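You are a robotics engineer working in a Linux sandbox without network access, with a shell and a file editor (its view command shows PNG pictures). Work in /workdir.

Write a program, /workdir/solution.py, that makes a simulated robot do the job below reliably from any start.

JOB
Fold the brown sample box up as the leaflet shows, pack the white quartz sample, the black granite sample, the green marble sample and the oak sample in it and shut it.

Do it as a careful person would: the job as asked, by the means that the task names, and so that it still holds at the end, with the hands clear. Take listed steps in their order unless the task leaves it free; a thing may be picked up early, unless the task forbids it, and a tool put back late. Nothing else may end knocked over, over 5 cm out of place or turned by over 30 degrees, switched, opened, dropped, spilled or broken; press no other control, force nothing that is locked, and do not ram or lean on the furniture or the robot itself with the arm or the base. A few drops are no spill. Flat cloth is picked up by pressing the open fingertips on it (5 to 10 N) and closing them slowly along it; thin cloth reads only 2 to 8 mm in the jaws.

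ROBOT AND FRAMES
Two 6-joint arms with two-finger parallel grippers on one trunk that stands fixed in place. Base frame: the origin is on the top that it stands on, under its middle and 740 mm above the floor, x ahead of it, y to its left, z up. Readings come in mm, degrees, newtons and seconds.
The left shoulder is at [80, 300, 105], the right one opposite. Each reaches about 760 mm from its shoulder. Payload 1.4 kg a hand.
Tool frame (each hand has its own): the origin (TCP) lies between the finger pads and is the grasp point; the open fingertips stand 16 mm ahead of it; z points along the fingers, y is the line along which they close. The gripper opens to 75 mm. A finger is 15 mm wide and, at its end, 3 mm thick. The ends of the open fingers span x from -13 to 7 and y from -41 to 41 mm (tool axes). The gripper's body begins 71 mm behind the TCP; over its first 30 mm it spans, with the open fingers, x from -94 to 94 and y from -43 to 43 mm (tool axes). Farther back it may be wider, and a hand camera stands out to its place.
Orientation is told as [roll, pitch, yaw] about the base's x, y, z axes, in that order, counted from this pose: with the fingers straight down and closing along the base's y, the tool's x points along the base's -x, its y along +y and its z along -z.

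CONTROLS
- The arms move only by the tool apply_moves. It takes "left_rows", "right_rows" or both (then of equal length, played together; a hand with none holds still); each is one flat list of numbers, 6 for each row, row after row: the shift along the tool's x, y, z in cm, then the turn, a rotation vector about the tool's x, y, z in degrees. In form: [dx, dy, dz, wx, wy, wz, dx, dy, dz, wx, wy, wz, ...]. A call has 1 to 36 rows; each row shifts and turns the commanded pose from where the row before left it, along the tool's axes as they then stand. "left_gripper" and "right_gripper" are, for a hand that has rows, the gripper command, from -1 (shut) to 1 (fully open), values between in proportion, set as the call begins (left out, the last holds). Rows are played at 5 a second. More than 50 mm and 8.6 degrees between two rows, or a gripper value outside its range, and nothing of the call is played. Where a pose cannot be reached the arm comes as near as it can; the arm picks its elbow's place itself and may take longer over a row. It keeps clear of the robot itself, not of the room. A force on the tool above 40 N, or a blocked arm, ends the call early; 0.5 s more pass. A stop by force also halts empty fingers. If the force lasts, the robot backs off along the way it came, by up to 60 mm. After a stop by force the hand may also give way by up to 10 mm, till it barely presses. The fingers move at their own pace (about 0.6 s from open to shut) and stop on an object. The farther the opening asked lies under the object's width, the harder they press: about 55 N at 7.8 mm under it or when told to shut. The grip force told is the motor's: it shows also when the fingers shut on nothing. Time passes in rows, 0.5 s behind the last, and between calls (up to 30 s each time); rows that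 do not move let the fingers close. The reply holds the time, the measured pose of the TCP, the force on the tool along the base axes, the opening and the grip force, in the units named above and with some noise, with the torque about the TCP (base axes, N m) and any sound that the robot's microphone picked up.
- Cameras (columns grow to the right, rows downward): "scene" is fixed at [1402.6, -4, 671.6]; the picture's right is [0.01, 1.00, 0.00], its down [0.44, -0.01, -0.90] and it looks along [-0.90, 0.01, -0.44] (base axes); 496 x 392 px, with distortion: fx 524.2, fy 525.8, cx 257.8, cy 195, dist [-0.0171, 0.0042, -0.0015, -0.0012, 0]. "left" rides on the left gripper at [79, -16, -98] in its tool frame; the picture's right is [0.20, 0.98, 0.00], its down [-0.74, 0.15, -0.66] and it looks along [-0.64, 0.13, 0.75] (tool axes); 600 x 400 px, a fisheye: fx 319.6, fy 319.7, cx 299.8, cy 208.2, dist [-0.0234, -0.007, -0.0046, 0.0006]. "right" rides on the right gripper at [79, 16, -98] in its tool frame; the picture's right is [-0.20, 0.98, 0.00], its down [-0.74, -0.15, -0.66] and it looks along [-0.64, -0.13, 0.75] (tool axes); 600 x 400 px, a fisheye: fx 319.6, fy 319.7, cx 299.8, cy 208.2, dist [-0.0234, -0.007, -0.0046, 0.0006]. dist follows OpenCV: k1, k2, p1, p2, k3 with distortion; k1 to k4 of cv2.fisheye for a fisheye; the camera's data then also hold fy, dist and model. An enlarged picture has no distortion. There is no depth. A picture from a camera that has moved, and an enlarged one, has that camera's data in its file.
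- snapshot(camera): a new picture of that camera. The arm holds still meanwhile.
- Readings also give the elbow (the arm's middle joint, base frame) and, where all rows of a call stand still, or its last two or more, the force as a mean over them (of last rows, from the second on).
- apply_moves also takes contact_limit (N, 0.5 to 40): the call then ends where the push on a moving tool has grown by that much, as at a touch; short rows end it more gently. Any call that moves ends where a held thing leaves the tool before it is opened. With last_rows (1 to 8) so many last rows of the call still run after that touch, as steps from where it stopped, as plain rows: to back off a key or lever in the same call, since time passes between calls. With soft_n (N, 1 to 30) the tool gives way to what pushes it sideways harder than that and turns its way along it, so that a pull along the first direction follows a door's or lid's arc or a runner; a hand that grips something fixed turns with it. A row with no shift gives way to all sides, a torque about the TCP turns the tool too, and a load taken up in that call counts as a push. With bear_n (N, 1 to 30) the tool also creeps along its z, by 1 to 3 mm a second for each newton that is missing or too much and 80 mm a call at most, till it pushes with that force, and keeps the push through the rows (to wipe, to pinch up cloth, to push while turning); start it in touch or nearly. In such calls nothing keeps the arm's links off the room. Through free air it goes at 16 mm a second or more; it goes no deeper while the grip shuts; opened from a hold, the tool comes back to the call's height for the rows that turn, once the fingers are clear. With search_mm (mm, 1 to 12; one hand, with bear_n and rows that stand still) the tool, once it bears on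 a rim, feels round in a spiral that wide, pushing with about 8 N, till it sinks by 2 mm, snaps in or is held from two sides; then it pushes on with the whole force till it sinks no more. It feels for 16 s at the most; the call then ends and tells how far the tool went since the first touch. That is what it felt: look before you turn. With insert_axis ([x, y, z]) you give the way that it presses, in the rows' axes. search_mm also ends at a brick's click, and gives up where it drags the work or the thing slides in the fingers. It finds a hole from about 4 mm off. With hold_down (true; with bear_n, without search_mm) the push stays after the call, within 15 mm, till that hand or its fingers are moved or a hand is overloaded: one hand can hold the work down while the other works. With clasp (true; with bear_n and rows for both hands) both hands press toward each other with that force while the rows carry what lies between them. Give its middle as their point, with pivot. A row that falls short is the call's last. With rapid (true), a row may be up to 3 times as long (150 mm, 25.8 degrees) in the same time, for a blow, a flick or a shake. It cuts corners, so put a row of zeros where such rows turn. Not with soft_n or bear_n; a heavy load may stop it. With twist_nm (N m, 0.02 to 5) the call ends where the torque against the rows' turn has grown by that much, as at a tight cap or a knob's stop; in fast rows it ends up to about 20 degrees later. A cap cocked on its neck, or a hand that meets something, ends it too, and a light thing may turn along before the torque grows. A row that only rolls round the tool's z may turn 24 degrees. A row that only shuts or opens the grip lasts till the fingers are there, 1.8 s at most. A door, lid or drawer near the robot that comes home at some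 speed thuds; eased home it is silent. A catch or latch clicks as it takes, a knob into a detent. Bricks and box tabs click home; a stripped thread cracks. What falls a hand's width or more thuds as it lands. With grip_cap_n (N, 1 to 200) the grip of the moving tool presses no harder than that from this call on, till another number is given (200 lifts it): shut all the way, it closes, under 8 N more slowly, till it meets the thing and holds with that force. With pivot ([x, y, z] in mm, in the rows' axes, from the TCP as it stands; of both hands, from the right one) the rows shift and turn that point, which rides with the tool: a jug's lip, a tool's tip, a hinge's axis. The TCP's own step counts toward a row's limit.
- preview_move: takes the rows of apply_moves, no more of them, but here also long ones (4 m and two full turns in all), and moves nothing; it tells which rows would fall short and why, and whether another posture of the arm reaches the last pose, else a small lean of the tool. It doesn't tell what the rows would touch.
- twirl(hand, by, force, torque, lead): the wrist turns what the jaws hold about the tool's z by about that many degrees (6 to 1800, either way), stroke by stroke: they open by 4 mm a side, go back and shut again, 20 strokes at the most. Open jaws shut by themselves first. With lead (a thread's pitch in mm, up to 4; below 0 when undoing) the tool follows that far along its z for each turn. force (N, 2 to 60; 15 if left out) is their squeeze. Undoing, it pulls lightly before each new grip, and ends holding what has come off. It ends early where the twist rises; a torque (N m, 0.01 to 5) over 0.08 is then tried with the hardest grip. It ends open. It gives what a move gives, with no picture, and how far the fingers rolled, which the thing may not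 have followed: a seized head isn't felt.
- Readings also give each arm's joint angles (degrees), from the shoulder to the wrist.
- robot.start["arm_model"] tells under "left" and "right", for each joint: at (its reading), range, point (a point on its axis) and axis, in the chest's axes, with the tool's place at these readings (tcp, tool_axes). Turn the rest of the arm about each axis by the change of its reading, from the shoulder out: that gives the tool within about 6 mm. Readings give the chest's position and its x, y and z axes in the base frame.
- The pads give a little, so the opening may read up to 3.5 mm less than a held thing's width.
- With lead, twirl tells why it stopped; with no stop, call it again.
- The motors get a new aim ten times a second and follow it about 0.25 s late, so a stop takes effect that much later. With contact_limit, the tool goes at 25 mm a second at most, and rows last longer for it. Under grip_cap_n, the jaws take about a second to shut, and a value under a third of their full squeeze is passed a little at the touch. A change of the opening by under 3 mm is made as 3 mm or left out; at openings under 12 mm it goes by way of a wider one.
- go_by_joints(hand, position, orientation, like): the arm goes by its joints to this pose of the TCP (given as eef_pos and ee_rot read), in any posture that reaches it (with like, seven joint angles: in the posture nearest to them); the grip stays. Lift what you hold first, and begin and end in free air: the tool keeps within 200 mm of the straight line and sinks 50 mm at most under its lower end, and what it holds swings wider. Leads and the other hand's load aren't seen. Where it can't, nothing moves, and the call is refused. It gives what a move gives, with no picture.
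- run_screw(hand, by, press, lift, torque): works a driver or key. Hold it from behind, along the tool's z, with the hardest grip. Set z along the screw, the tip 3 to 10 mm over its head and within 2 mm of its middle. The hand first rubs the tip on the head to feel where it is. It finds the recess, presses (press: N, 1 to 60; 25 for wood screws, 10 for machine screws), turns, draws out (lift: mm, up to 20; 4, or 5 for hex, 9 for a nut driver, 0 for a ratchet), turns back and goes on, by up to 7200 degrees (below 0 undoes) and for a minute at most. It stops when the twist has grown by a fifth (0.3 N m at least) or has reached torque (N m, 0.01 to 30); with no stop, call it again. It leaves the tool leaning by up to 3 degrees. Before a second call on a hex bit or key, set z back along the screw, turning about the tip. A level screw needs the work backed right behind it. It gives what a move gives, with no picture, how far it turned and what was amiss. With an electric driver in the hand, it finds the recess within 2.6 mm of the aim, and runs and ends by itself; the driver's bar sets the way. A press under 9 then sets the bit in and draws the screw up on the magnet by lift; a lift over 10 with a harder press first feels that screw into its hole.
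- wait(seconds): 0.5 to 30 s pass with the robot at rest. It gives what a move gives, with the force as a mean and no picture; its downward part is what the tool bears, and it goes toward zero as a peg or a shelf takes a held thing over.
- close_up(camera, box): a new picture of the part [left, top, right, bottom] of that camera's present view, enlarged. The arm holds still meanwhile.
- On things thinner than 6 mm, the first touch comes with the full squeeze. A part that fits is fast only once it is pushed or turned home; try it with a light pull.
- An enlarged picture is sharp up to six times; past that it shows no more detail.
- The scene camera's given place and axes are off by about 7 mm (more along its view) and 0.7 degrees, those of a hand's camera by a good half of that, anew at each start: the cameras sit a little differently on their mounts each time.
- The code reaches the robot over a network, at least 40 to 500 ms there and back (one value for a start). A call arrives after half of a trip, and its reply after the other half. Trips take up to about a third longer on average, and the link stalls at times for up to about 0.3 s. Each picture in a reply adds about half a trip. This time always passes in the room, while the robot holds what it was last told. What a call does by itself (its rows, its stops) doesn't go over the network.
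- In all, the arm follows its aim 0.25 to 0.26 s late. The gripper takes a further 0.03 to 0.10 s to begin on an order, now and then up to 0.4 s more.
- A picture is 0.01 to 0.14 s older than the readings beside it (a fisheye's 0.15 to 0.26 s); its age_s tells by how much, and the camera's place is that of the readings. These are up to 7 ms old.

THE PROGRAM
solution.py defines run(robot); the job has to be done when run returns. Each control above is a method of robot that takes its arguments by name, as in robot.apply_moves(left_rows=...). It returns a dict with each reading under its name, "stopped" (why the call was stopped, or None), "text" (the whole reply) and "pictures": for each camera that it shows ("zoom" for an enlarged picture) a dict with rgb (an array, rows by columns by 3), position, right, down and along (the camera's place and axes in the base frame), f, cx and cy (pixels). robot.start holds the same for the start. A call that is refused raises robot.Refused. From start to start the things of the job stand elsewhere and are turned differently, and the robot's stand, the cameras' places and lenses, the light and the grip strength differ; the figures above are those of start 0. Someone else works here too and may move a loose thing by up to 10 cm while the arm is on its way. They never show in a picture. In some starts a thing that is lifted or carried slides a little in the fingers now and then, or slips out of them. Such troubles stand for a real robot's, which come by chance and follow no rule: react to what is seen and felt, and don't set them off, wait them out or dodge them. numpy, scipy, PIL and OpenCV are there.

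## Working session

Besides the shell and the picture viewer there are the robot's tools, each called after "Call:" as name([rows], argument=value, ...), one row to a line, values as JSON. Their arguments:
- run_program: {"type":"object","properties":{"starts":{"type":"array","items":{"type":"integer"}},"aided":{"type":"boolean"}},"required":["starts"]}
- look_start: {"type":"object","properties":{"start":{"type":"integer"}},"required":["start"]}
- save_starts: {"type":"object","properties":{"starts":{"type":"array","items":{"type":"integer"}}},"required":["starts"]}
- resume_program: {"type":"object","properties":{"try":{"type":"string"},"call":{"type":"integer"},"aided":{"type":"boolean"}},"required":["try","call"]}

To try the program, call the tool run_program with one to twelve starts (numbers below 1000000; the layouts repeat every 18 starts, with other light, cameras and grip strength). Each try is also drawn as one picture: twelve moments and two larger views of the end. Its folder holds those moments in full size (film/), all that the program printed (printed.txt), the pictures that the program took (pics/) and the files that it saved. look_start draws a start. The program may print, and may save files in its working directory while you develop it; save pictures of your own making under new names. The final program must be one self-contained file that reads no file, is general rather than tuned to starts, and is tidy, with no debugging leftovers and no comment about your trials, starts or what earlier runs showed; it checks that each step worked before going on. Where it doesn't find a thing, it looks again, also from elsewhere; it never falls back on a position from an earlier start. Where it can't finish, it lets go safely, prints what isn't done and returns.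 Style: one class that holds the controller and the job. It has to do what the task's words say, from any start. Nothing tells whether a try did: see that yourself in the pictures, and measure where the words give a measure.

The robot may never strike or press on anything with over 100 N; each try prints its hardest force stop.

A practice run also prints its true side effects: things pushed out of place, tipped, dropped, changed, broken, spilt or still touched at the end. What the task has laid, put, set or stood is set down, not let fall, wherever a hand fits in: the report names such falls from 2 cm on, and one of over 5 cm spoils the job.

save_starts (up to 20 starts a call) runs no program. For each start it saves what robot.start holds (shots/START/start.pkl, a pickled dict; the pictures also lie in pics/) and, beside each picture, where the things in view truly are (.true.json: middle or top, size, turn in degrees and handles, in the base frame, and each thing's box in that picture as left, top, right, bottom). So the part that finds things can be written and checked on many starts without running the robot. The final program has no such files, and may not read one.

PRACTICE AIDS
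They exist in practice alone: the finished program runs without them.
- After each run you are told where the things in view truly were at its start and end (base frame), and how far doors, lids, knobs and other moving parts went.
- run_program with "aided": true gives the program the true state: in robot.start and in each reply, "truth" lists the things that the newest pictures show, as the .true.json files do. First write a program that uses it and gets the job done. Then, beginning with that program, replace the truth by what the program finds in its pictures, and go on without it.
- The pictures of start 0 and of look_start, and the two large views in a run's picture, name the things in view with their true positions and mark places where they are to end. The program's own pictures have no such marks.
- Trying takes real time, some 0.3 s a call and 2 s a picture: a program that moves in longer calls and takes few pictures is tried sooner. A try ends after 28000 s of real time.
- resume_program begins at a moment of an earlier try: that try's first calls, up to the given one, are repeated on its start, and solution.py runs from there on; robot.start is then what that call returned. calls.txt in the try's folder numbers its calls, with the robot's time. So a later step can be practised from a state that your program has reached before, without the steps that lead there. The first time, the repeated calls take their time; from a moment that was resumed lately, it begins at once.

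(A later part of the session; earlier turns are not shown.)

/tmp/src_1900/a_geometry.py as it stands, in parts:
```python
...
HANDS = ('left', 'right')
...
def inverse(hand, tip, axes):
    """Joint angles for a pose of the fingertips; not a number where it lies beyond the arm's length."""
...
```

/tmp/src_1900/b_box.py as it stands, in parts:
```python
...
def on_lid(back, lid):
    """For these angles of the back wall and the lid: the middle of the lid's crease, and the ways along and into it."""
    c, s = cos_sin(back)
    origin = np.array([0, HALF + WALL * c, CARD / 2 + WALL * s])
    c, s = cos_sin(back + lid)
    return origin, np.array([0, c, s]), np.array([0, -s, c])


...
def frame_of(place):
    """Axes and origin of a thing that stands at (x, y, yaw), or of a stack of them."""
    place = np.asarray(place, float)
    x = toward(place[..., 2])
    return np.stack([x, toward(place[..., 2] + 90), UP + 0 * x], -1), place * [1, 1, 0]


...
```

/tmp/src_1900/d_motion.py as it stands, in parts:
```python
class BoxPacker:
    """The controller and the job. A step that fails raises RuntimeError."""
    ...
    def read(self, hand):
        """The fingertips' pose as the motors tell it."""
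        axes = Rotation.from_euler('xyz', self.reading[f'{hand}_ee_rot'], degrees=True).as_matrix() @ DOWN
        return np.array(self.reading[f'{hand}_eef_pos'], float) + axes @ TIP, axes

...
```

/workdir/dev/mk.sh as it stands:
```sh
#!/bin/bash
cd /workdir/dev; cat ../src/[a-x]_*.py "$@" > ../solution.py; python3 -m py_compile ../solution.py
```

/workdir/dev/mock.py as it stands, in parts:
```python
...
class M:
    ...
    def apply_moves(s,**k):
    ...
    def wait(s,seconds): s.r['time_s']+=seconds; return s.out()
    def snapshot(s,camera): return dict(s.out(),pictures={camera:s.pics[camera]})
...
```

View /tmp/v1.png

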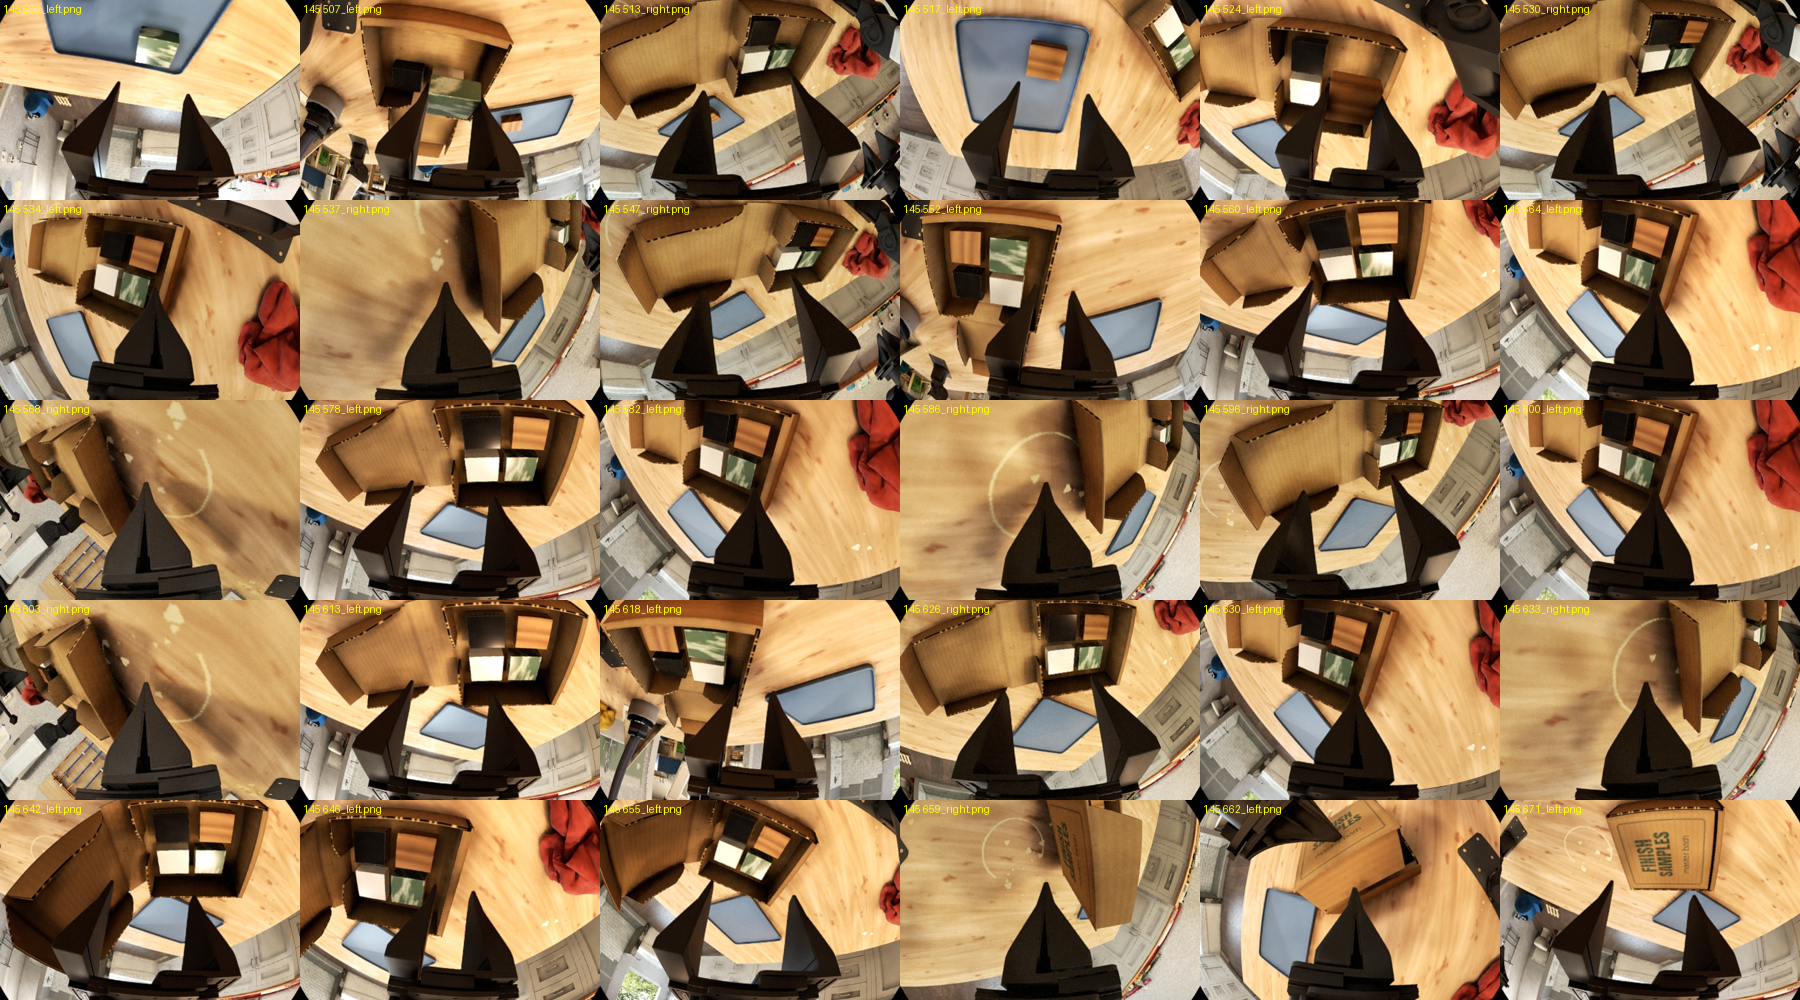

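View /tmp/v2.png

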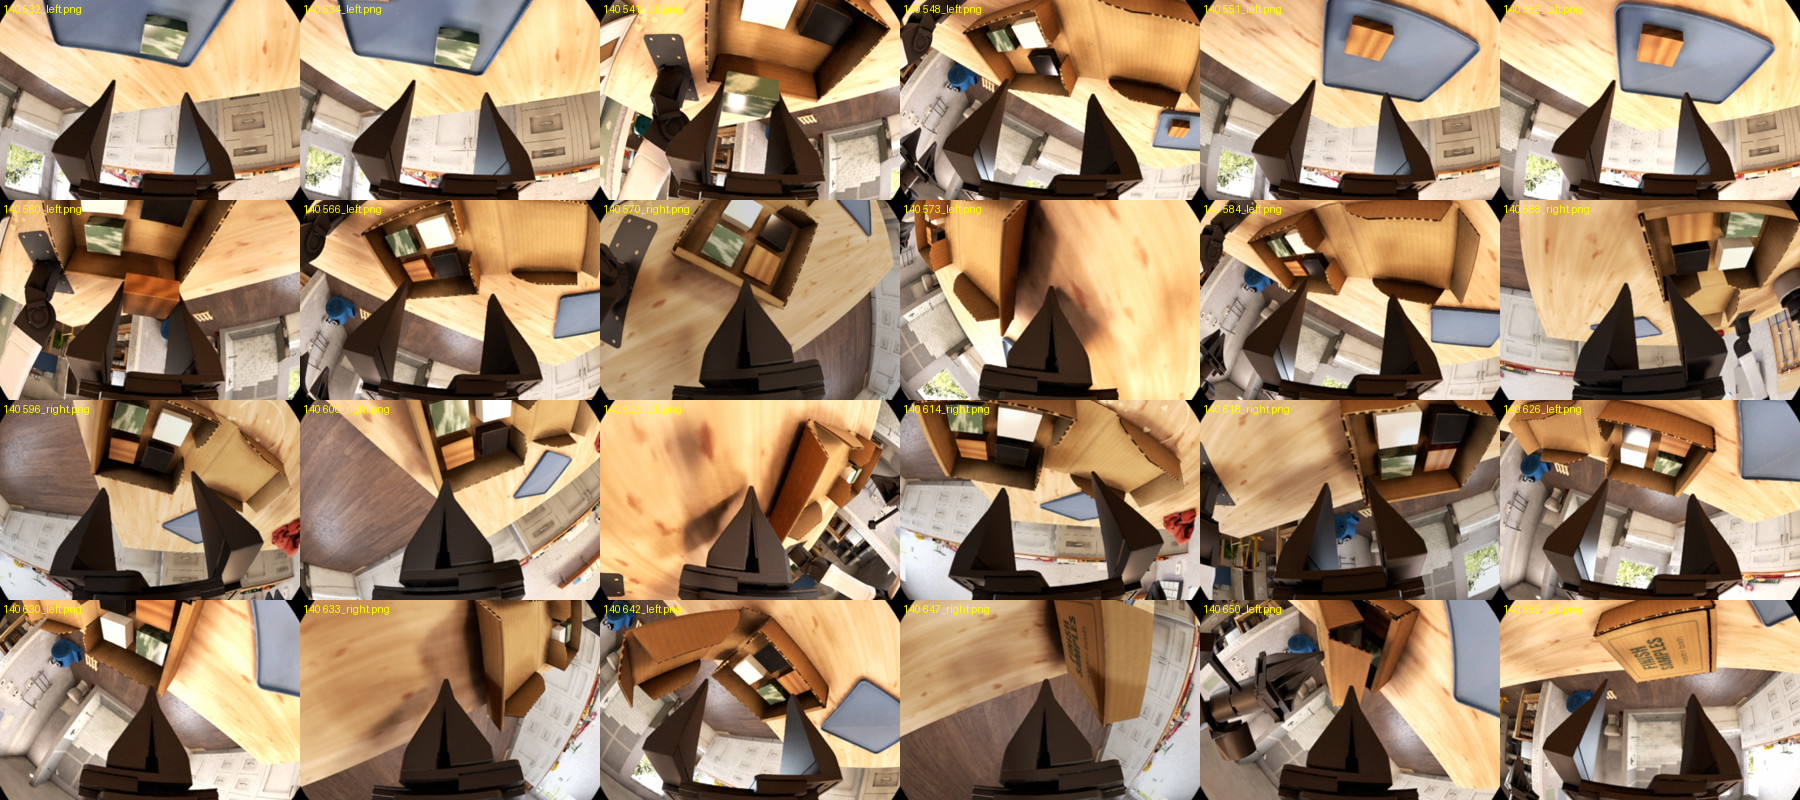

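```bash
cd /workdir; cat > dev/p1.py <<'E'
np.set_printoptions(precision=1,suppress=True,linewidth=200)
def run(robot):
    s=BoxPacker(robot); things={}
    def tr(r):
        t=r.get('truth')
        for x in (t['things'] if isinstance(t, dict) else t or []): things[x['name'].replace('brown sample box','').strip() or 'box']=x
    def rep(r,tag):
        tr(r); s.reading=r; b=things['box']; B,o=frame_of([*b['centre'][:2],b['yaw']])
        print(tag,r.get('stopped') and 'STOP','box',b['centre'][:2],b['yaw'],*[f"{k} {things[k]['now']}" for k in ('back wall','lid','lid flap') if k in things])
        for h in HANDS:
            tip,ax=s.read(h); print('   ',h,(tip-o)@B,'z',100*ax[:,2]@B,'F',np.array(r[h+'_wrist_force'])@B,'q',inverse(h,tip,ax))
        return B
    tr(robot.start); r=robot.snapshot(camera='scene'); B=rep(r,'start')
    h='right'; ax=s.read(h)[1]; _,along,inward=on_lid(things['back wall']['now'],things['lid']['now'])
    legs=[(-25*along-17*inward)/2]*2+[(-25*along+8*inward)/2]*2
    for leg in legs:
        r=robot.apply_moves(right_rows=[*((B@leg)@ax/10),0,0,0]); rep(r,'row')
        if r['stopped']: break
    robot.snapshot(camera='scene'); robot.snapshot(camera='right')
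E
dev/mk.sh p1.py
```

```text
(no output)
```

Call:
resume_program(try="runs/115_start145", call=517, aided=true)

```text
start 145: the program crashed; ended at 1263 s after 1 calls; force stops 1, the hardest at 40 N; side effects: sample box roll is still touched; picture: runs/116_start145/film.png
truly, at the start (base frame, mm): brown sample box middle [280.0, -74.0, 2.0], turned 75.0 degrees; white quartz sample middle [493.0, 182.0, 14.0], turned -52.0 degrees; brown sample box inside top [279.0, -74.0, 3.0], turned 75.0 degrees; black granite sample middle [474.0, 59.0, 14.0], turned -52.0 degrees; green marble sample middle [546.0, 123.0, 14.0], turned -44.0 degrees; oak sample middle [421.0, 118.0, 14.0], turned -51.0 degrees; brown sample box left front ear middle [353.0, -198.0, 2.0], turned to -0.0 degrees (shut 90.0, open 0.0); brown sample box inner wall middle [430.0, -114.0, 2.0], turned to 0.0 degrees (shut 90.0, open 0.0); brown sample box left side middle [254.0, -172.0, 2.0], turned to -0.0 degrees (shut 90.0, open 0.0); brown sample box wall top middle [404.0, -107.0, 2.0], turned to -0.0 degrees (shut 90.0, open 0.0); blue sample tray middle [484.0, 120.0, 6.0], turned -48.0 degrees; brown sample box front wall middle [378.0, -100.0, 2.0], turned to -0.0 degrees (shut 90.0, open 0.0); red t-shirt middle [184.0, 496.0, 34.0], its own corners (two of the hem, then the upper outer ends) [[221.0, 501.0, 1.0], [173.0, 468.0, 1.0], [140.0, 406.0, 1.0], [189.0, 562.0, 1.0]], the middle of its top edge [157.0, 474.0, 60.0], 17% lying open; brown sample box left back ear middle [158.0, -146.0, 2.0], turned to 0.0 degrees (shut 90.0, open 0.0); brown sample box right side middle [306.0, 23.0, 2.0], turned to -0.0 degrees (shut 90.0, open 0.0); brown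 sample box right front ear middle [405.0, -4.0, 2.0], turned to -0.0 degrees (shut 90.0, open 0.0)
truly, at the end (base frame, mm): brown sample box middle [247.0, 236.0, 2.0], turned 170.0 degrees; white quartz sample middle [269.0, 200.0, 13.0], turned 170.0 degrees; brown sample box inside top [246.0, 235.0, 3.0], turned 170.0 degrees; black granite sample middle [212.0, 211.0, 13.0], turned -10.0 degrees; green marble sample middle [278.0, 253.0, 13.0], turned -99.0 degrees; oak sample middle [222.0, 269.0, 13.0], turned -100.0 degrees; brown sample box wall top middle [259.0, 308.0, 50.0], turned to 86.1 degrees (shut 90.0, open 0.0); brown sample box front wall middle [260.0, 312.0, 26.0], turned to 90.2 degrees (shut 90.0, open 0.0); brown sample box inner wall middle [258.0, 305.0, 26.0], turned to 93.0 degrees (shut 90.0, open 0.0); brown sample box lid flap middle [200.0, -34.0, 30.0], turned to 64.9 degrees (shut 90.0, open 0.0); brown sample box right front ear middle [213.0, 316.0, 25.0], turned to 89.7 degrees (shut 90.0, open 0.0); brown sample box right side middle [172.0, 249.0, 26.0], turned to 91.3 degrees (shut 90.0, open 0.0); brown sample box left side middle [322.0, 223.0, 26.0], turned to 90.1 degrees (shut 90.0, open 0.0); brown sample box lid middle [213.0, 43.0, 8.0], turned to -0.5 degrees (shut 90.0, open 0.0); brown sample box left lid wing middle [281.0, 29.0, 27.0], turned to 98.3 degrees (shut 90.0, open 0.0); brown sample box right lid wing middle [144.0, 53.0, 27.0], turned to 97.0 degrees (shut 90.0, open 0.0)
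truly, parts that move: brown sample box left front ear turns from 90 (shut) to 0 (open) degrees: -0 at the start, -3.5 to 159.8 on the way, 89.7 at the end; brown sample box inner wall turns from 90 (shut) to 0 (open) degrees: 0 at the start, -7.5 to 108.2 on the way, 93 at the end; brown sample box left side turns from 90 (shut) to 0 (open) degrees: -0 at the start, -0 to 136.2 on the way, 90.1 at the end; brown sample box wall top turns from 90 (shut) to 0 (open) degrees: -0 at the start, -0 to 117.8 on the way, 86.1 at the end; brown sample box front wall turns from 90 (shut) to 0 (open) degrees: -0 at the start, -0 to 91.3 on the way, 90.2 at the end; brown sample box left back ear turns from 90 (shut) to 0 (open) degrees: 0 at the start, -3.5 to 172.1 on the way, 91.2 at the end; brown sample box right side turns from 90 (shut) to 0 (open) degrees: -0 at the start, -0 to 137.4 on the way, 91.3 at the end; brown sample box right front ear turns from 90 (shut) to 0 (open) degrees: -0 at the start, -6 to 159.7 on the way, 89.7 at the end
start None box [247.0, 236.0] 170.0 lid -0.5 lid flap 64.9
Traceback (most recent call last):
  File "solution.py", line 2050, in run
    tr(robot.start); r=robot.snapshot(camera='scene'); B=rep(r,'start')
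                                                         ~~~^^^^^^^^^^^
  File "solution.py", line 2048, in rep
    tip,ax=s.read(h); print('   ',h,(tip-o)@B,'z',100*ax[:,2]@B,'F',np.array(r[h+'_wrist_force'])@B,'q',inverse(h,tip,ax))
           ~~~~~~^^^
  File "solution.py", line 750, in read
    axes = Rotation.from_euler('xyz', self.reading[f'{hand}_ee_rot'], degrees=True).as_matrix() @ DOWN
                                      ~~~~~~~~~~~~^^^^^^^^^^^^^^^^^^
KeyError: 'left_ee_rot'
```

```bash
cd /workdir; cat > dev/p1.py <<'E'
np.set_printoptions(precision=1,suppress=True,linewidth=200)
def run(robot):
    s=BoxPacker(robot); things={}
    def tr(r):
        t=r.get('truth')
        for x in (t['things'] if isinstance(t, dict) else t or []): things[x['name'].replace('brown sample box','').strip() or 'box']=x
    def rep(r,tag):
        tr(r); s.reading=r; b=things['box']; B,o=frame_of([*b['centre'][:2],b['yaw']])
        print(tag,r.get('stopped') and 'STOP','box',b['centre'][:2],b['yaw'],*[f"{k} {things[k]['now']} z{things[k]['centre'][2]}" for k in ('back wall','lid','lid flap') if k in things])
        for h in ['right']:
            tip,ax=s.read(h); print('   ',h,(tip-o)@B,'z',100*ax[:,2]@B,'F',np.array(r[h+'_wrist_force'])@B,'q',inverse(h,tip,ax))
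        return B
    tr(robot.snapshot(camera='left')); tr(robot.snapshot(camera='scene')); B=rep(robot.wait(seconds=.5),'start')
    h='right'; ax=s.read(h)[1]; _,along,inward=on_lid(3,0)
    legs=[(-25*along-17*inward)/2]*2+[(-25*along+8*inward)/2]*2
    for leg in legs:
        r=robot.apply_moves(right_rows=[*((B@leg)@ax/10),0,0,0]); rep(r,'row')
        if r['stopped']: break
    robot.snapshot(camera='scene'); robot.snapshot(camera='right')
E
dev/mk.sh p1.py
```

```text
(no output)
```

Call:
resume_program(try="runs/115_start145", call=517, aided=true)

```text
start 145: the program ran to its end; ended at 1267 s after 7 calls; force stops 1, the hardest at 40 N; side effects: none; picture: runs/117_start145/film.png
truly, at the start (base frame, mm): brown sample box middle [280.0, -74.0, 2.0], turned 75.0 degrees; white quartz sample middle [493.0, 182.0, 14.0], turned -52.0 degrees; brown sample box inside top [279.0, -74.0, 3.0], turned 75.0 degrees; black granite sample middle [474.0, 59.0, 14.0], turned -52.0 degrees; green marble sample middle [546.0, 123.0, 14.0], turned -44.0 degrees; oak sample middle [421.0, 118.0, 14.0], turned -51.0 degrees; brown sample box left front ear middle [353.0, -198.0, 2.0], turned to -0.0 degrees (shut 90.0, open 0.0); brown sample box inner wall middle [430.0, -114.0, 2.0], turned to 0.0 degrees (shut 90.0, open 0.0); brown sample box left side middle [254.0, -172.0, 2.0], turned to -0.0 degrees (shut 90.0, open 0.0); brown sample box wall top middle [404.0, -107.0, 2.0], turned to -0.0 degrees (shut 90.0, open 0.0); blue sample tray middle [484.0, 120.0, 6.0], turned -48.0 degrees; brown sample box front wall middle [378.0, -100.0, 2.0], turned to -0.0 degrees (shut 90.0, open 0.0); red t-shirt middle [184.0, 496.0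, 34.0], its own corners (two of the hem, then the upper outer ends) [[221.0, 501.0, 1.0], [173.0, 468.0, 1.0], [140.0, 406.0, 1.0], [189.0, 562.0, 1.0]], the middle of its top edge [157.0, 474.0, 60.0], 17% lying open; brown sample box left back ear middle [158.0, -146.0, 2.0], turned to 0.0 degrees (shut 90.0, open 0.0); brown sample box right side middle [306.0, 23.0, 2.0], turned to -0.0 degrees (shut 90.0, open 0.0); brown sample box right front ear middle [405.0, -4.0, 2.0], turned to -0.0 degrees (shut 90.0, open 0.0)
truly, at the end (base frame, mm): brown sample box middle [247.0, 236.0, 2.0], turned 170.0 degrees; white quartz sample middle [269.0, 200.0, 13.0], turned 170.0 degrees; brown sample box inside top [246.0, 235.0, 3.0], turned 170.0 degrees; black granite sample middle [212.0, 211.0, 13.0], turned -10.0 degrees; green marble sample middle [278.0, 253.0, 13.0], turned -99.0 degrees; oak sample middle [222.0, 269.0, 13.0], turned -100.0 degrees; brown sample box wall top middle [259.0, 309.0, 50.0], turned to 86.1 degrees (shut 90.0, open 0.0); brown sample box lid flap middle [200.0, -34.0, 30.0], turned to 64.9 degrees (shut 90.0, open 0.0); brown sample box front wall middle [260.0, 312.0, 26.0], turned to 89.4 degrees (shut 90.0, open 0.0); brown sample box inner wall middle [259.0, 305.0, 26.0], turned to 93.0 degrees (shut 90.0, open 0.0); brown sample box lid middle [213.0, 43.0, 8.0], turned to -0.5 degrees (shut 90.0, open 0.0); brown sample box right side middle [172.0, 249.0, 26.0], turned to 91.2 degrees (shut 90.0, open 0.0); brown sample box left side middle [322.0, 223.0, 26.0], turned to 90.1 degrees (shut 90.0, open 0.0); brown sample box left lid wing middle [281.0, 29.0, 27.0], turned to 98.3 degrees (shut 90.0, open 0.0); brown sample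 box right lid wing middle [144.0, 53.0, 27.0], turned to 97.0 degrees (shut 90.0, open 0.0); brown sample box right back ear middle [186.0, 173.0, 25.0], turned to 92.2 degrees (shut 90.0, open 0.0)
truly, parts that move: brown sample box left front ear turns from 90 (shut) to 0 (open) degrees: -0 at the start, -0 to -0 on the way, -0 at the end; brown sample box inner wall turns from 90 (shut) to 0 (open) degrees: 0 at the start, 0 to 93 on the way, 93 at the end; brown sample box left side turns from 90 (shut) to 0 (open) degrees: -0 at the start, -0 to 90.1 on the way, 90.1 at the end; brown sample box wall top turns from 90 (shut) to 0 (open) degrees: -0 at the start, -0 to 86.1 on the way, 86.1 at the end; brown sample box front wall turns from 90 (shut) to 0 (open) degrees: -0 at the start, -0 to 90.2 on the way, 89.4 at the end; brown sample box left back ear turns from 90 (shut) to 0 (open) degrees: 0 at the start, 0 to 0 on the way, 0 at the end; brown sample box right side turns from 90 (shut) to 0 (open) degrees: -0 at the start, -0 to 91.3 on the way, 91.2 at the end; brown sample box right front ear turns from 90 (shut) to 0 (open) degrees: -0 at the start, -0 to -0 on the way, -0 at the end
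start None box [247.0, 236.0] 170.0 lid -0.5 z8.0 lid flap 64.9 z30.0
    right [ -4.4 311.2   8.4] z [  4.5 -57.8 -81.5] F [1.  0.1 1. ] q [  56.1  -29.2  160.1   17.1   15.9 -111.9]
row None box [247.0, 236.0] 170.0 lid -0.5 z8.0 lid flap 64.9 z30.0
    right [ -4.5 299.1  -1.7] z [  4.8 -57.9 -81.4] F [0.4 1.3 0.5] q [  57.5  -23.5  160.2   11.    15.4 -110.7]
row STOP box [247.0, 236.0] 170.0 lid -0.5 z8.0 lid flap 64.9 z30.0
    right [ -5.6 290.   -1.3] z [  4.4 -59.5 -80.3] F [1.1 0.3 3.1] q [  58.2  -21.4  159.9    7.8   15.2 -110.1]
```

```bash
cd /workdir; cat dev/mk.sh; grep -n "def lid_way" -A45 src/b_box.py; grep -n "def fold_lid" -A75 src/g_fold.py src/h_job.py; grep -n "def behind_lid" -A30 src/*.py
```

```text
#!/bin/bash
cd /workdir/dev; cat ../src/[a-x]_*.py "$@" > ../solution.py; python3 -m py_compile ../solution.py
216:def lid_way(heading, angles, last):
217-    """The aims of a finger that gets behind the lid, raises the back wall by it and bends the lid over to this angle."""
218-    back, lid = angles['back wall'], min(angles['lid'], last - 10)
219-    approach = ((185, 5), (160, 22), (135, 14)) if back + lid < 40 else ((135, 45), (130, 28), (125, 14))
220-    return ([behind_lid(heading, back, lid, far, off) for far, off in approach]
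221-            + [behind_lid(heading, back + t * (90 - back), lid, 130 - 12 * t, 10 - 8 * t) for t in np.linspace(.2, 1, 5)]
222-            + [behind_lid(heading, 90, angle, push=-UP * angle / 70) for angle in np.linspace(lid, last, 7)[1:]])
223-
224-
225-def lid_lifts(angles):
226-    """Ways [way, aim] to hold the lid ajar."""
227-    return stacked([stacked(lid_way(heading, angles, AJAR['lid'])) for heading in (0, 180)])
228-
229-
230-def bearing(hold, push):
231-    """A hold that also bears against the other hand's push, as far as its own pressure lets it."""
232-    return hold._replace(push=hold.push + push * [1, 1, 0] * hold.push[..., 2:] / 20)
233-
234-
235-def drawn_in(hand, outward):
236-    """A hand held high and near its foot, swung outward by this angle."""
237-    azimuth = SIDE[hand] * outward
238-    return Aim(FOOT[hand] * [1, 1, 0] + 235 * toward(azimuth) + 235 * UP, tool(azimuth, 24, azimuth + 180), 75.)
239-
240-
241-REST = {hand: drawn_in(hand, 25) for hand in HANDS}
242-
243-# ------------------------------------------------------------------------------------ the samples
244-
245-SAMPLE, SAMPLE_HEIGHT, TRAY_FLOOR, GRIP_HEIGHT, CARRYING_HEIGHT = 45., 20., 4., 6., 80.
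246-SLOTS = {'white quartz': (-30, 32), 'black granite': (30, 32), 'green marble': (-30, -26), 'oak': (30, -26)}
247-PICK_LEANS = (-12, 0, 12, 24)
248-OVER_SAMPLE = np.array([(15, 34), (60, 38), (110, 50), (160, 55)], float)       # heights and radii of what a hand fills there
249-
250-# ------------------------------------------------------------------------------------ the table
251-
252-LEAST, FAIR, ENOUGH, AMPLE = 3., 9., 14., 40.                 # room to make do with, to stay for, to plan with, of no more use
253-BERTH = 28.                                                   # what the sliding box should keep between itself and other things
254-REGRIP = 10.                                                  # what a new grip on the box costs, in strides of PLACES
255-CELL = 10.
256-CELLS = np.stack(np.meshgrid(np.arange(-300, 901, CELL), np.arange(-800, 801, CELL), 0., indexing='ij'), -1)[:, :, 0]
257-LOW_THINGS, TALL_THINGS = 30., 280.                           # how high they are taken to be
258-MOUNTS = np.array([(0, 0, POLE_FOOT_RADIUS)] + [(60, side * y, radius) for side in (1, -1) for y, radius in ((225, 45), (300, 56), (375, 45))])
259-PLACES = np.stack(np.meshgrid(np.arange(140, 501, 20.), np.arange(-300, 301, 20.), np.arange(-180, 180, 10.), indexing='ij'), -1)
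260-
261-
src/g_fold.py:293:    def fold_lid(self, heading):
src/g_fold.py-294-        """Creases the lid. That takes a push which would slide the box, unless the other hand holds it."""
src/g_fold.py-295-        way = lid_way(heading, self.angles, 48)
src/g_fold.py-296-        self.work(way[0])
src/g_fold.py-297-        self.work(*way[1:8], mm=20)
src/g_fold.py-298-        self.work(*way[8:], mm=12)
src/g_fold.py-299-        self.pause(2)
src/g_fold.py-300-        self.work(behind_lid(heading, 90, 20), behind_lid(heading, 65, 20, 118), behind_lid(heading, 45, 15, 130, 25),
src/g_fold.py-301-                  behind_lid(heading, 45, 15, 170, 45), mm=20)
src/g_fold.py-302-
src/g_fold.py-303-    def shut_lid(self, heading, toward_front, x):
src/g_fold.py-304-        """Bends the flap in while the other hand, which holds the lid ajar, lowers it."""
src/g_fold.py-305-        axes = tool(heading, 50, toward_front)
src/g_fold.py-306-
src/g_fold.py-307-        def at(lid, angle, far, force=0., off=0.):
src/g_fold.py-308-            (origin, along, inward), (c, s) = on_lid(90, lid), cos_sin(angle)
src/g_fold.py-309-            out, into = along * c + inward * s, inward * c - along * s
src/g_fold.py-310-            return Aim(origin + along * (FLAP_CREASE - LID_CREASE) + far * out - (4 + off) * into + x * EX, axes, 0., force * into)
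src/g_fold.py-311-
src/g_fold.py-312-        ajar = AJAR['lid']
src/g_fold.py-313-        self.work(at(ajar, 60, 28, off=25))
src/g_fold.py-314-        self.work(at(ajar, 60, 28), at(ajar, 80, 28, 2), at(ajar, 106, 28, 3.5), mm=8)
src/g_fold.py-315-        self.hold_lid(78, 2)
src/g_fold.py-316-        self.work(at(78, 104, 22, 4), mm=6)
src/g_fold.py-317-        self.hold_lid(80, 2)
src/g_fold.py-318-        self.work(at(78, 104, 16, off=30), mm=10)
src/g_fold.py-319-        self.hold_lid(86, 3)
src/g_fold.py-320-        self.work(raised(drawn_back(at(78, 104, 16, off=30), 30), 20))
src/g_fold.py-321-
src/g_fold.py-322-    def press_lid(self, flip):
src/g_fold.py-323-        """Presses with one finger on the lid and one on the front wall, which leaves the lid flush."""
src/g_fold.py-324-        at = across(-HALF * EY, -EY, flip)
src/g_fold.py-325-        self.work(at(-2, 100, 24))
src/g_fold.py-326-        self.work(at(-2, 62, 24), at(-2, WALL + 3, 24), at(-2, WALL + 1, 24, 0, (0, -5)), mm=8)
src/g_fold.py-327-        self.work(at(-2, 60, 24), at(-2, 100, 24))
src/b_box.py:151:def behind_lid(heading, back, lid, far=105., off=2., push=ZERO):
src/b_box.py-152-    """The aim of a finger on the lid's outside."""
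src/b_box.py-153-    origin, along, inward = on_lid(back, lid)
src/b_box.py-154-    return Aim(origin + far * along - off * inward, tool(heading, np.interp(back + lid, [100, 160], [36, 25]), 90), 0., push)
src/b_box.py-155-
src/b_box.py-156-
src/b_box.py-157-def stacked(aims):
src/b_box.py-158-    return Aim(*(np.array(field, float) for field in zip(*aims)))
src/b_box.py-159-
src/b_box.py-160-
src/b_box.py-161-def picked(aims, index):
src/b_box.py-162-    return Aim(*(field[index] for field in aims))
src/b_box.py-163-
src/b_box.py-164-
src/b_box.py-165-def carried(aim, axes, origin):
src/b_box.py-166-    """Aims that are given in a frame, told in the frame outside."""
src/b_box.py-167-    def turned(vectors):
src/b_box.py-168-        return dot(axes, vectors[..., None, :])
src/b_box.py-169-
src/b_box.py-170-    return Aim(turned(aim.tip) + origin, axes @ aim.axes, aim.jaws, turned(aim.push), turned(aim.twist))
src/b_box.py-171-
src/b_box.py-172-
src/b_box.py-173-def frame_of(place):
src/b_box.py-174-    """Axes and origin of a thing that stands at (x, y, yaw), or of a stack of them."""
src/b_box.py-175-    place = np.asarray(place, float)
src/b_box.py-176-    x = toward(place[..., 2])
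src/b_box.py-177-    return np.stack([x, toward(place[..., 2] + 90), UP + 0 * x], -1), place * [1, 1, 0]
src/b_box.py-178-
src/b_box.py-179-
src/b_box.py-180-def shift_to(place, start):
src/b_box.py-181-    shift = np.asarray(place) - start
```

```bash
cd /workdir; cat dev/p1.py; wc -l src/*; diff -r src /tmp/src_1900 && echo same
```

```text
np.set_printoptions(precision=1,suppress=True,linewidth=200)
def run(robot):
    s=BoxPacker(robot); things={}
    def tr(r):
        t=r.get('truth')
        for x in (t['things'] if isinstance(t, dict) else t or []): things[x['name'].replace('brown sample box','').strip() or 'box']=x
    def rep(r,tag):
        tr(r); s.reading=r; b=things['box']; B,o=frame_of([*b['centre'][:2],b['yaw']])
        print(tag,r.get('stopped') and 'STOP','box',b['centre'][:2],b['yaw'],*[f"{k} {things[k]['now']} z{things[k]['centre'][2]}" for k in ('back wall','lid','lid flap') if k in things])
        for h in ['right']:
            tip,ax=s.read(h); print('   ',h,(tip-o)@B,'z',100*ax[:,2]@B,'F',np.array(r[h+'_wrist_force'])@B,'q',inverse(h,tip,ax))
        return B
    tr(robot.snapshot(camera='left')); tr(robot.snapshot(camera='scene')); B=rep(robot.wait(seconds=.5),'start')
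    h='right'; ax=s.read(h)[1]; _,along,inward=on_lid(3,0)
    legs=[(-25*along-17*inward)/2]*2+[(-25*along+8*inward)/2]*2
    for leg in legs:
        r=robot.apply_moves(right_rows=[*((B@leg)@ax/10),0,0,0]); rep(r,'row')
        if r['stopped']: break
    robot.snapshot(camera='scene'); robot.snapshot(camera='right')
   219 src/a_geometry.py
   301 src/b_box.py
   193 src/c_pictures.py
   122 src/d_motion.py
   349 src/e_see.py
   267 src/f_plan.py
   327 src/g_fold.py
   259 src/h_job.py
  2037 total
same
```

```bash
cd /workdir; cat src/d_motion.py; sed -n 95,160p src/b_box.py; grep -n "lid_way\|lid_lifts" src/*.py
```

```text
class BoxPacker:
    """The controller and the job. A step that fails raises RuntimeError."""

    def __init__(self, robot):
        self.robot = robot
        self.reading = robot.start
        self.offset = {camera: np.zeros(6) for camera in ERRORS}
        self.mount = {hand: ZERO for hand in HANDS}
        self.place, self.angles = np.array([-999., 0, 0]), dict.fromkeys(CREASES, 0.)
        self.doubts = np.diag(FIRST_DOUBTS ** 2)
        self.samples, self.packed, self.carrying = {}, [], None
        self.lenses, self.tray = {}, np.zeros(CELLS.shape[:2], bool)
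        self.to_thing = self.to_tall = self.to_void = np.full(CELLS.shape[:2], 999.)
        self.known_rooms = {}
        self.worker, self.holding, self.level, self.rehearsal = None, None, 0., None
        self.sent, self.in_step = {hand: self.read(hand) for hand in HANDS}, set()
        self.aim = {hand: Aim(*self.sent[hand], 75.) for hand in HANDS}
        self.heard, self.squeeze, self.tries, self.setbacks = '', FULL_GRIP, Counter(), Counter()

    # -------------------------------------------------------------------------------- moving

    def call(self, control, **arguments):
        reply = getattr(self.robot, control)(**arguments)
        if 'left_eef_pos' in reply:
            self.reading = reply
        self.heard += ''.join(line for line in reply['text'].split('\n') if line.startswith('heard'))
        return reply

    @property
    def locked(self):
        return 'click' in self.heard

    def read(self, hand):
        """The fingertips' pose as the motors tell it."""
        axes = Rotation.from_euler('xyz', self.reading[f'{hand}_ee_rot'], degrees=True).as_matrix() @ DOWN
        return np.array(self.reading[f'{hand}_eef_pos'], float) + axes @ TIP, axes

    def joints(self, hand):
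        return inverse(hand, *self.read(hand)) + self.offset[hand]

    def pose(self, hand):
        return forward(hand, self.joints(hand))

    def jaws(self, hand):
        return self.reading[f'{hand}_opening']

    def felt(self, hand):
        """The force that the fingertips exert, from how far the soft joints trail their command."""
        joints = inverse(hand, *self.read(hand))
        torque = STIFFNESS * np.radians(inverse(hand, *self.sent[hand]) - joints)
        weight = np.array([1, 1, 1, 4, 4, 4.])
        return np.linalg.lstsq(levers(hand, joints)[0] * weight[:, None], torque * weight, rcond=None)[0]

    def resync(self, hand):
        """In free air: gives the arm a known command, from which the rows count on, if a stop has left that in doubt."""
        if hand in self.in_step:
            return
        tip, axes = self.read(hand)
        tip = tip + 10 * UP
        with suppress(self.robot.Refused):
            self.call('go_by_joints', hand=hand, position=(tip - axes @ TIP).tolist(),
                      orientation=Rotation.from_matrix(axes @ DOWN).as_euler('xyz', degrees=True).tolist(),
                      like=list(self.reading[f'{hand}_joint angles']))
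            self.sent[hand] = tip, axes
            self.in_step.add(hand)
        self.aim[hand] = Aim(*self.pose(hand), self.aim[hand].jaws)

    def move(self, ways, mm=30., still=0):
        """Takes the hands through their lists of aims together, by at most `mm` a row."""
        steps = {hand: [] for hand in ways}
        for index in range(max(map(len, ways.values()))):
            legs = {hand: (self.aim[hand], way[min(index, len(way) - 1)]) for hand, way in ways.items()}
            turns = {hand: turn_of(a.axes.T @ b.axes) for hand, (a, b) in legs.items()}
            count = int(np.ceil(max(max(length(b.tip - a.tip) / mm, length(turns[hand]) / 8, length(b.push - a.push) / 3.5, .5)
                                    for hand, (a, b) in legs.items())))
            for hand, (a, b) in legs.items():
                steps[hand] += [Aim(a.tip + t * (b.tip - a.tip), a.axes @ turn_by(t * turns[hand]), b.jaws,
                                    a.push + t * (b.push - a.push), a.twist + t * (b.twist - a.twist))
                                for t in np.arange(1, count + 1) / count]
                self.aim[hand] = b
        poses = {}
        for hand, aims in steps.items():
            aims = stacked(aims + aims[-1:] * still)
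            joints = joints_for(hand, aims)
            if spare(joints).min() < -8:
                self.aim.update({hand: Aim(*self.pose(hand), self.jaws(hand)) for hand in ways})
                raise RuntimeError(f'the {hand} hand does not reach')
            asked = bent(hand, joints, aims.push, aims.twist) - self.offset[hand]
            poses[hand] = list(zip(*forward(hand, np.clip(asked, LOW + 1, HIGH - 1))))
        self.play(poses)

    def play(self, poses):
        """Sends poses as rows. The jaws get the opening of the hands' last aims."""
        index, count = 0, len(next(iter(poses.values())))
        while index < count:
            rows, reached = {hand: [] for hand in poses}, []
            while index < count and len(reached) < 36:
                shifts, turns = {}, {}
                for hand in poses:
                    (tip, axes), (next_tip, next_axes) = self.sent[hand], poses[hand][index]
                    shifts[hand] = (next_tip - next_axes @ TIP - tip + axes @ TIP) @ axes
                    turns[hand] = turn_of(axes.T @ next_axes)
                parts = 1 + int(max(max(length(shifts[hand]) / 49, length(turns[hand]) / 8.5) for hand in poses))
                for hand in poses:
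                    tip, axes = self.sent[hand]
                    rows[hand] += [*(shifts[hand] / parts / 10), *(turns[hand] / parts)]
                    next_axes = axes @ turn_by(turns[hand] / parts)
                    self.sent[hand] = tip + axes @ shifts[hand] / parts + (next_axes - axes) @ TIP, next_axes
                reached.append(index)
                index += parts == 1
            reply = self.call('apply_moves', grip_cap_n=self.squeeze,
                              **{f'{hand}_rows': np.round(rows[hand], 4).tolist() for hand in poses},
                              **{f'{hand}_gripper': float(np.clip(self.aim[hand].jaws / 37.5 - 1, -1, 1)) for hand in poses})
            trouble = reply['stopped'] or 'short by' in reply['text'] and 'a move fell short'
            if trouble:
                self.sent, self.in_step = {hand: self.read(hand) for hand in HANDS}, set()
                if 'left the tool' not in trouble or self.carrying:
                    self.aim = {hand: Aim(*self.pose(hand), self.aim[hand].jaws) for hand in HANDS}
                    raise RuntimeError(trouble)
                index = reached[int(re.search(r'row (\d+)|$', trouble).group(1) or len(reached)) - 1]
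    return origin, np.array([0, c, s]), np.array([0, -s, c])


def gap_to_box(middles, radii, angles, names=PANELS):
    """The least gap between balls, given in the box's frame, and these panels."""
    places, gaps = folded(angles), []
    for name in names:
        axes, shift = places[name]
        outline = np.array(PANELS[name].outline)
        flat = (middles - shift) @ axes
        beyond = flat - np.clip(flat, [*outline.min(0), 0], [*outline.max(0), CARD])
        gaps.append((length(beyond) - radii).min(-1))
    return np.min(gaps, 0)


# A pose of the fingertips, with the force and the torque (N m) that they exert and the opening of the jaws.
Aim = namedtuple('Aim', 'tip axes jaws push twist', defaults=[0., ZERO, ZERO])


def raised(aim, by):
    return Aim(aim.tip + by * UP, aim.axes, aim.jaws)


def drawn_back(aim, by):
    return Aim(aim.tip - by * aim.axes[:, 2], aim.axes, aim.jaws)


def by_finger(point, axes, jaws, finger, push=ZERO):
    """The aim that puts the pad of one finger (1 or -1 along the tool's y) on a point."""
    lever = axes[:, 1] * finger * jaws / 2
    return Aim(point - lever, axes, jaws, push, np.cross(lever, push) / 1000)


def across(point, outward, flip):
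    """Makes aims for jaws that close across a crease, by the place of one finger's pad (1: the outer finger)."""
    azimuth = azimuth_of(outward)

    def aim(far, high, jaws, lean=0., push=(0, 0), finger=1):
        return by_finger(point + far * outward + high * UP, tool(azimuth + 90 * flip, lean, azimuth), jaws,
                         -flip * finger, push[0] * outward + push[1] * UP)
    return aim


def swept(at, angle, lean, along, lift):
    """The aim of shut fingers on the edge of a side at this angle, that push along the side and lift it."""
    c, s = cos_sin(angle)
    return at((WALL - 3) * c + 1.5 * s + 3, WALL * s * (1 - .2 * s ** 2), 0, lean, (-along * c - lift * s, lift * c - along * s))


def on_wall(wall, way, lean, jaws=0., tilt=0.):
    """The grip on the wall that lies toward the azimuth `wall`, with the box tipped back by `tilt`."""
    turn, hinge, along = turn_by(-tilt * EX), HALF * EY, wall + 90 * way
    tip = toward(wall) * (HALF + jaws / 4 if wall != FRONT else HALF - CARD) + 15 * toward(along) + 22 * UP
    return Aim(hinge + turn @ (tip - hinge), turn @ tool(along + 180, lean, along), jaws)


def behind_lid(heading, back, lid, far=105., off=2., push=ZERO):
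    """The aim of a finger on the lid's outside."""
    origin, along, inward = on_lid(back, lid)
    return Aim(origin + far * along - off * inward, tool(heading, np.interp(back + lid, [100, 160], [36, 25]), 90), 0., push)


def stacked(aims):
    return Aim(*(np.array(field, float) for field in zip(*aims)))


src/b_box.py:216:def lid_way(heading, angles, last):
src/b_box.py:225:def lid_lifts(angles):
src/b_box.py:227:    return stacked([stacked(lid_way(heading, angles, AJAR['lid'])) for heading in (0, 180)])
src/g_fold.py:295:        way = lid_way(heading, self.angles, 48)
src/h_job.py:74:        step = Step('shut the lid', self.shut_lid, {'left': styles}, lid_lifts,
```

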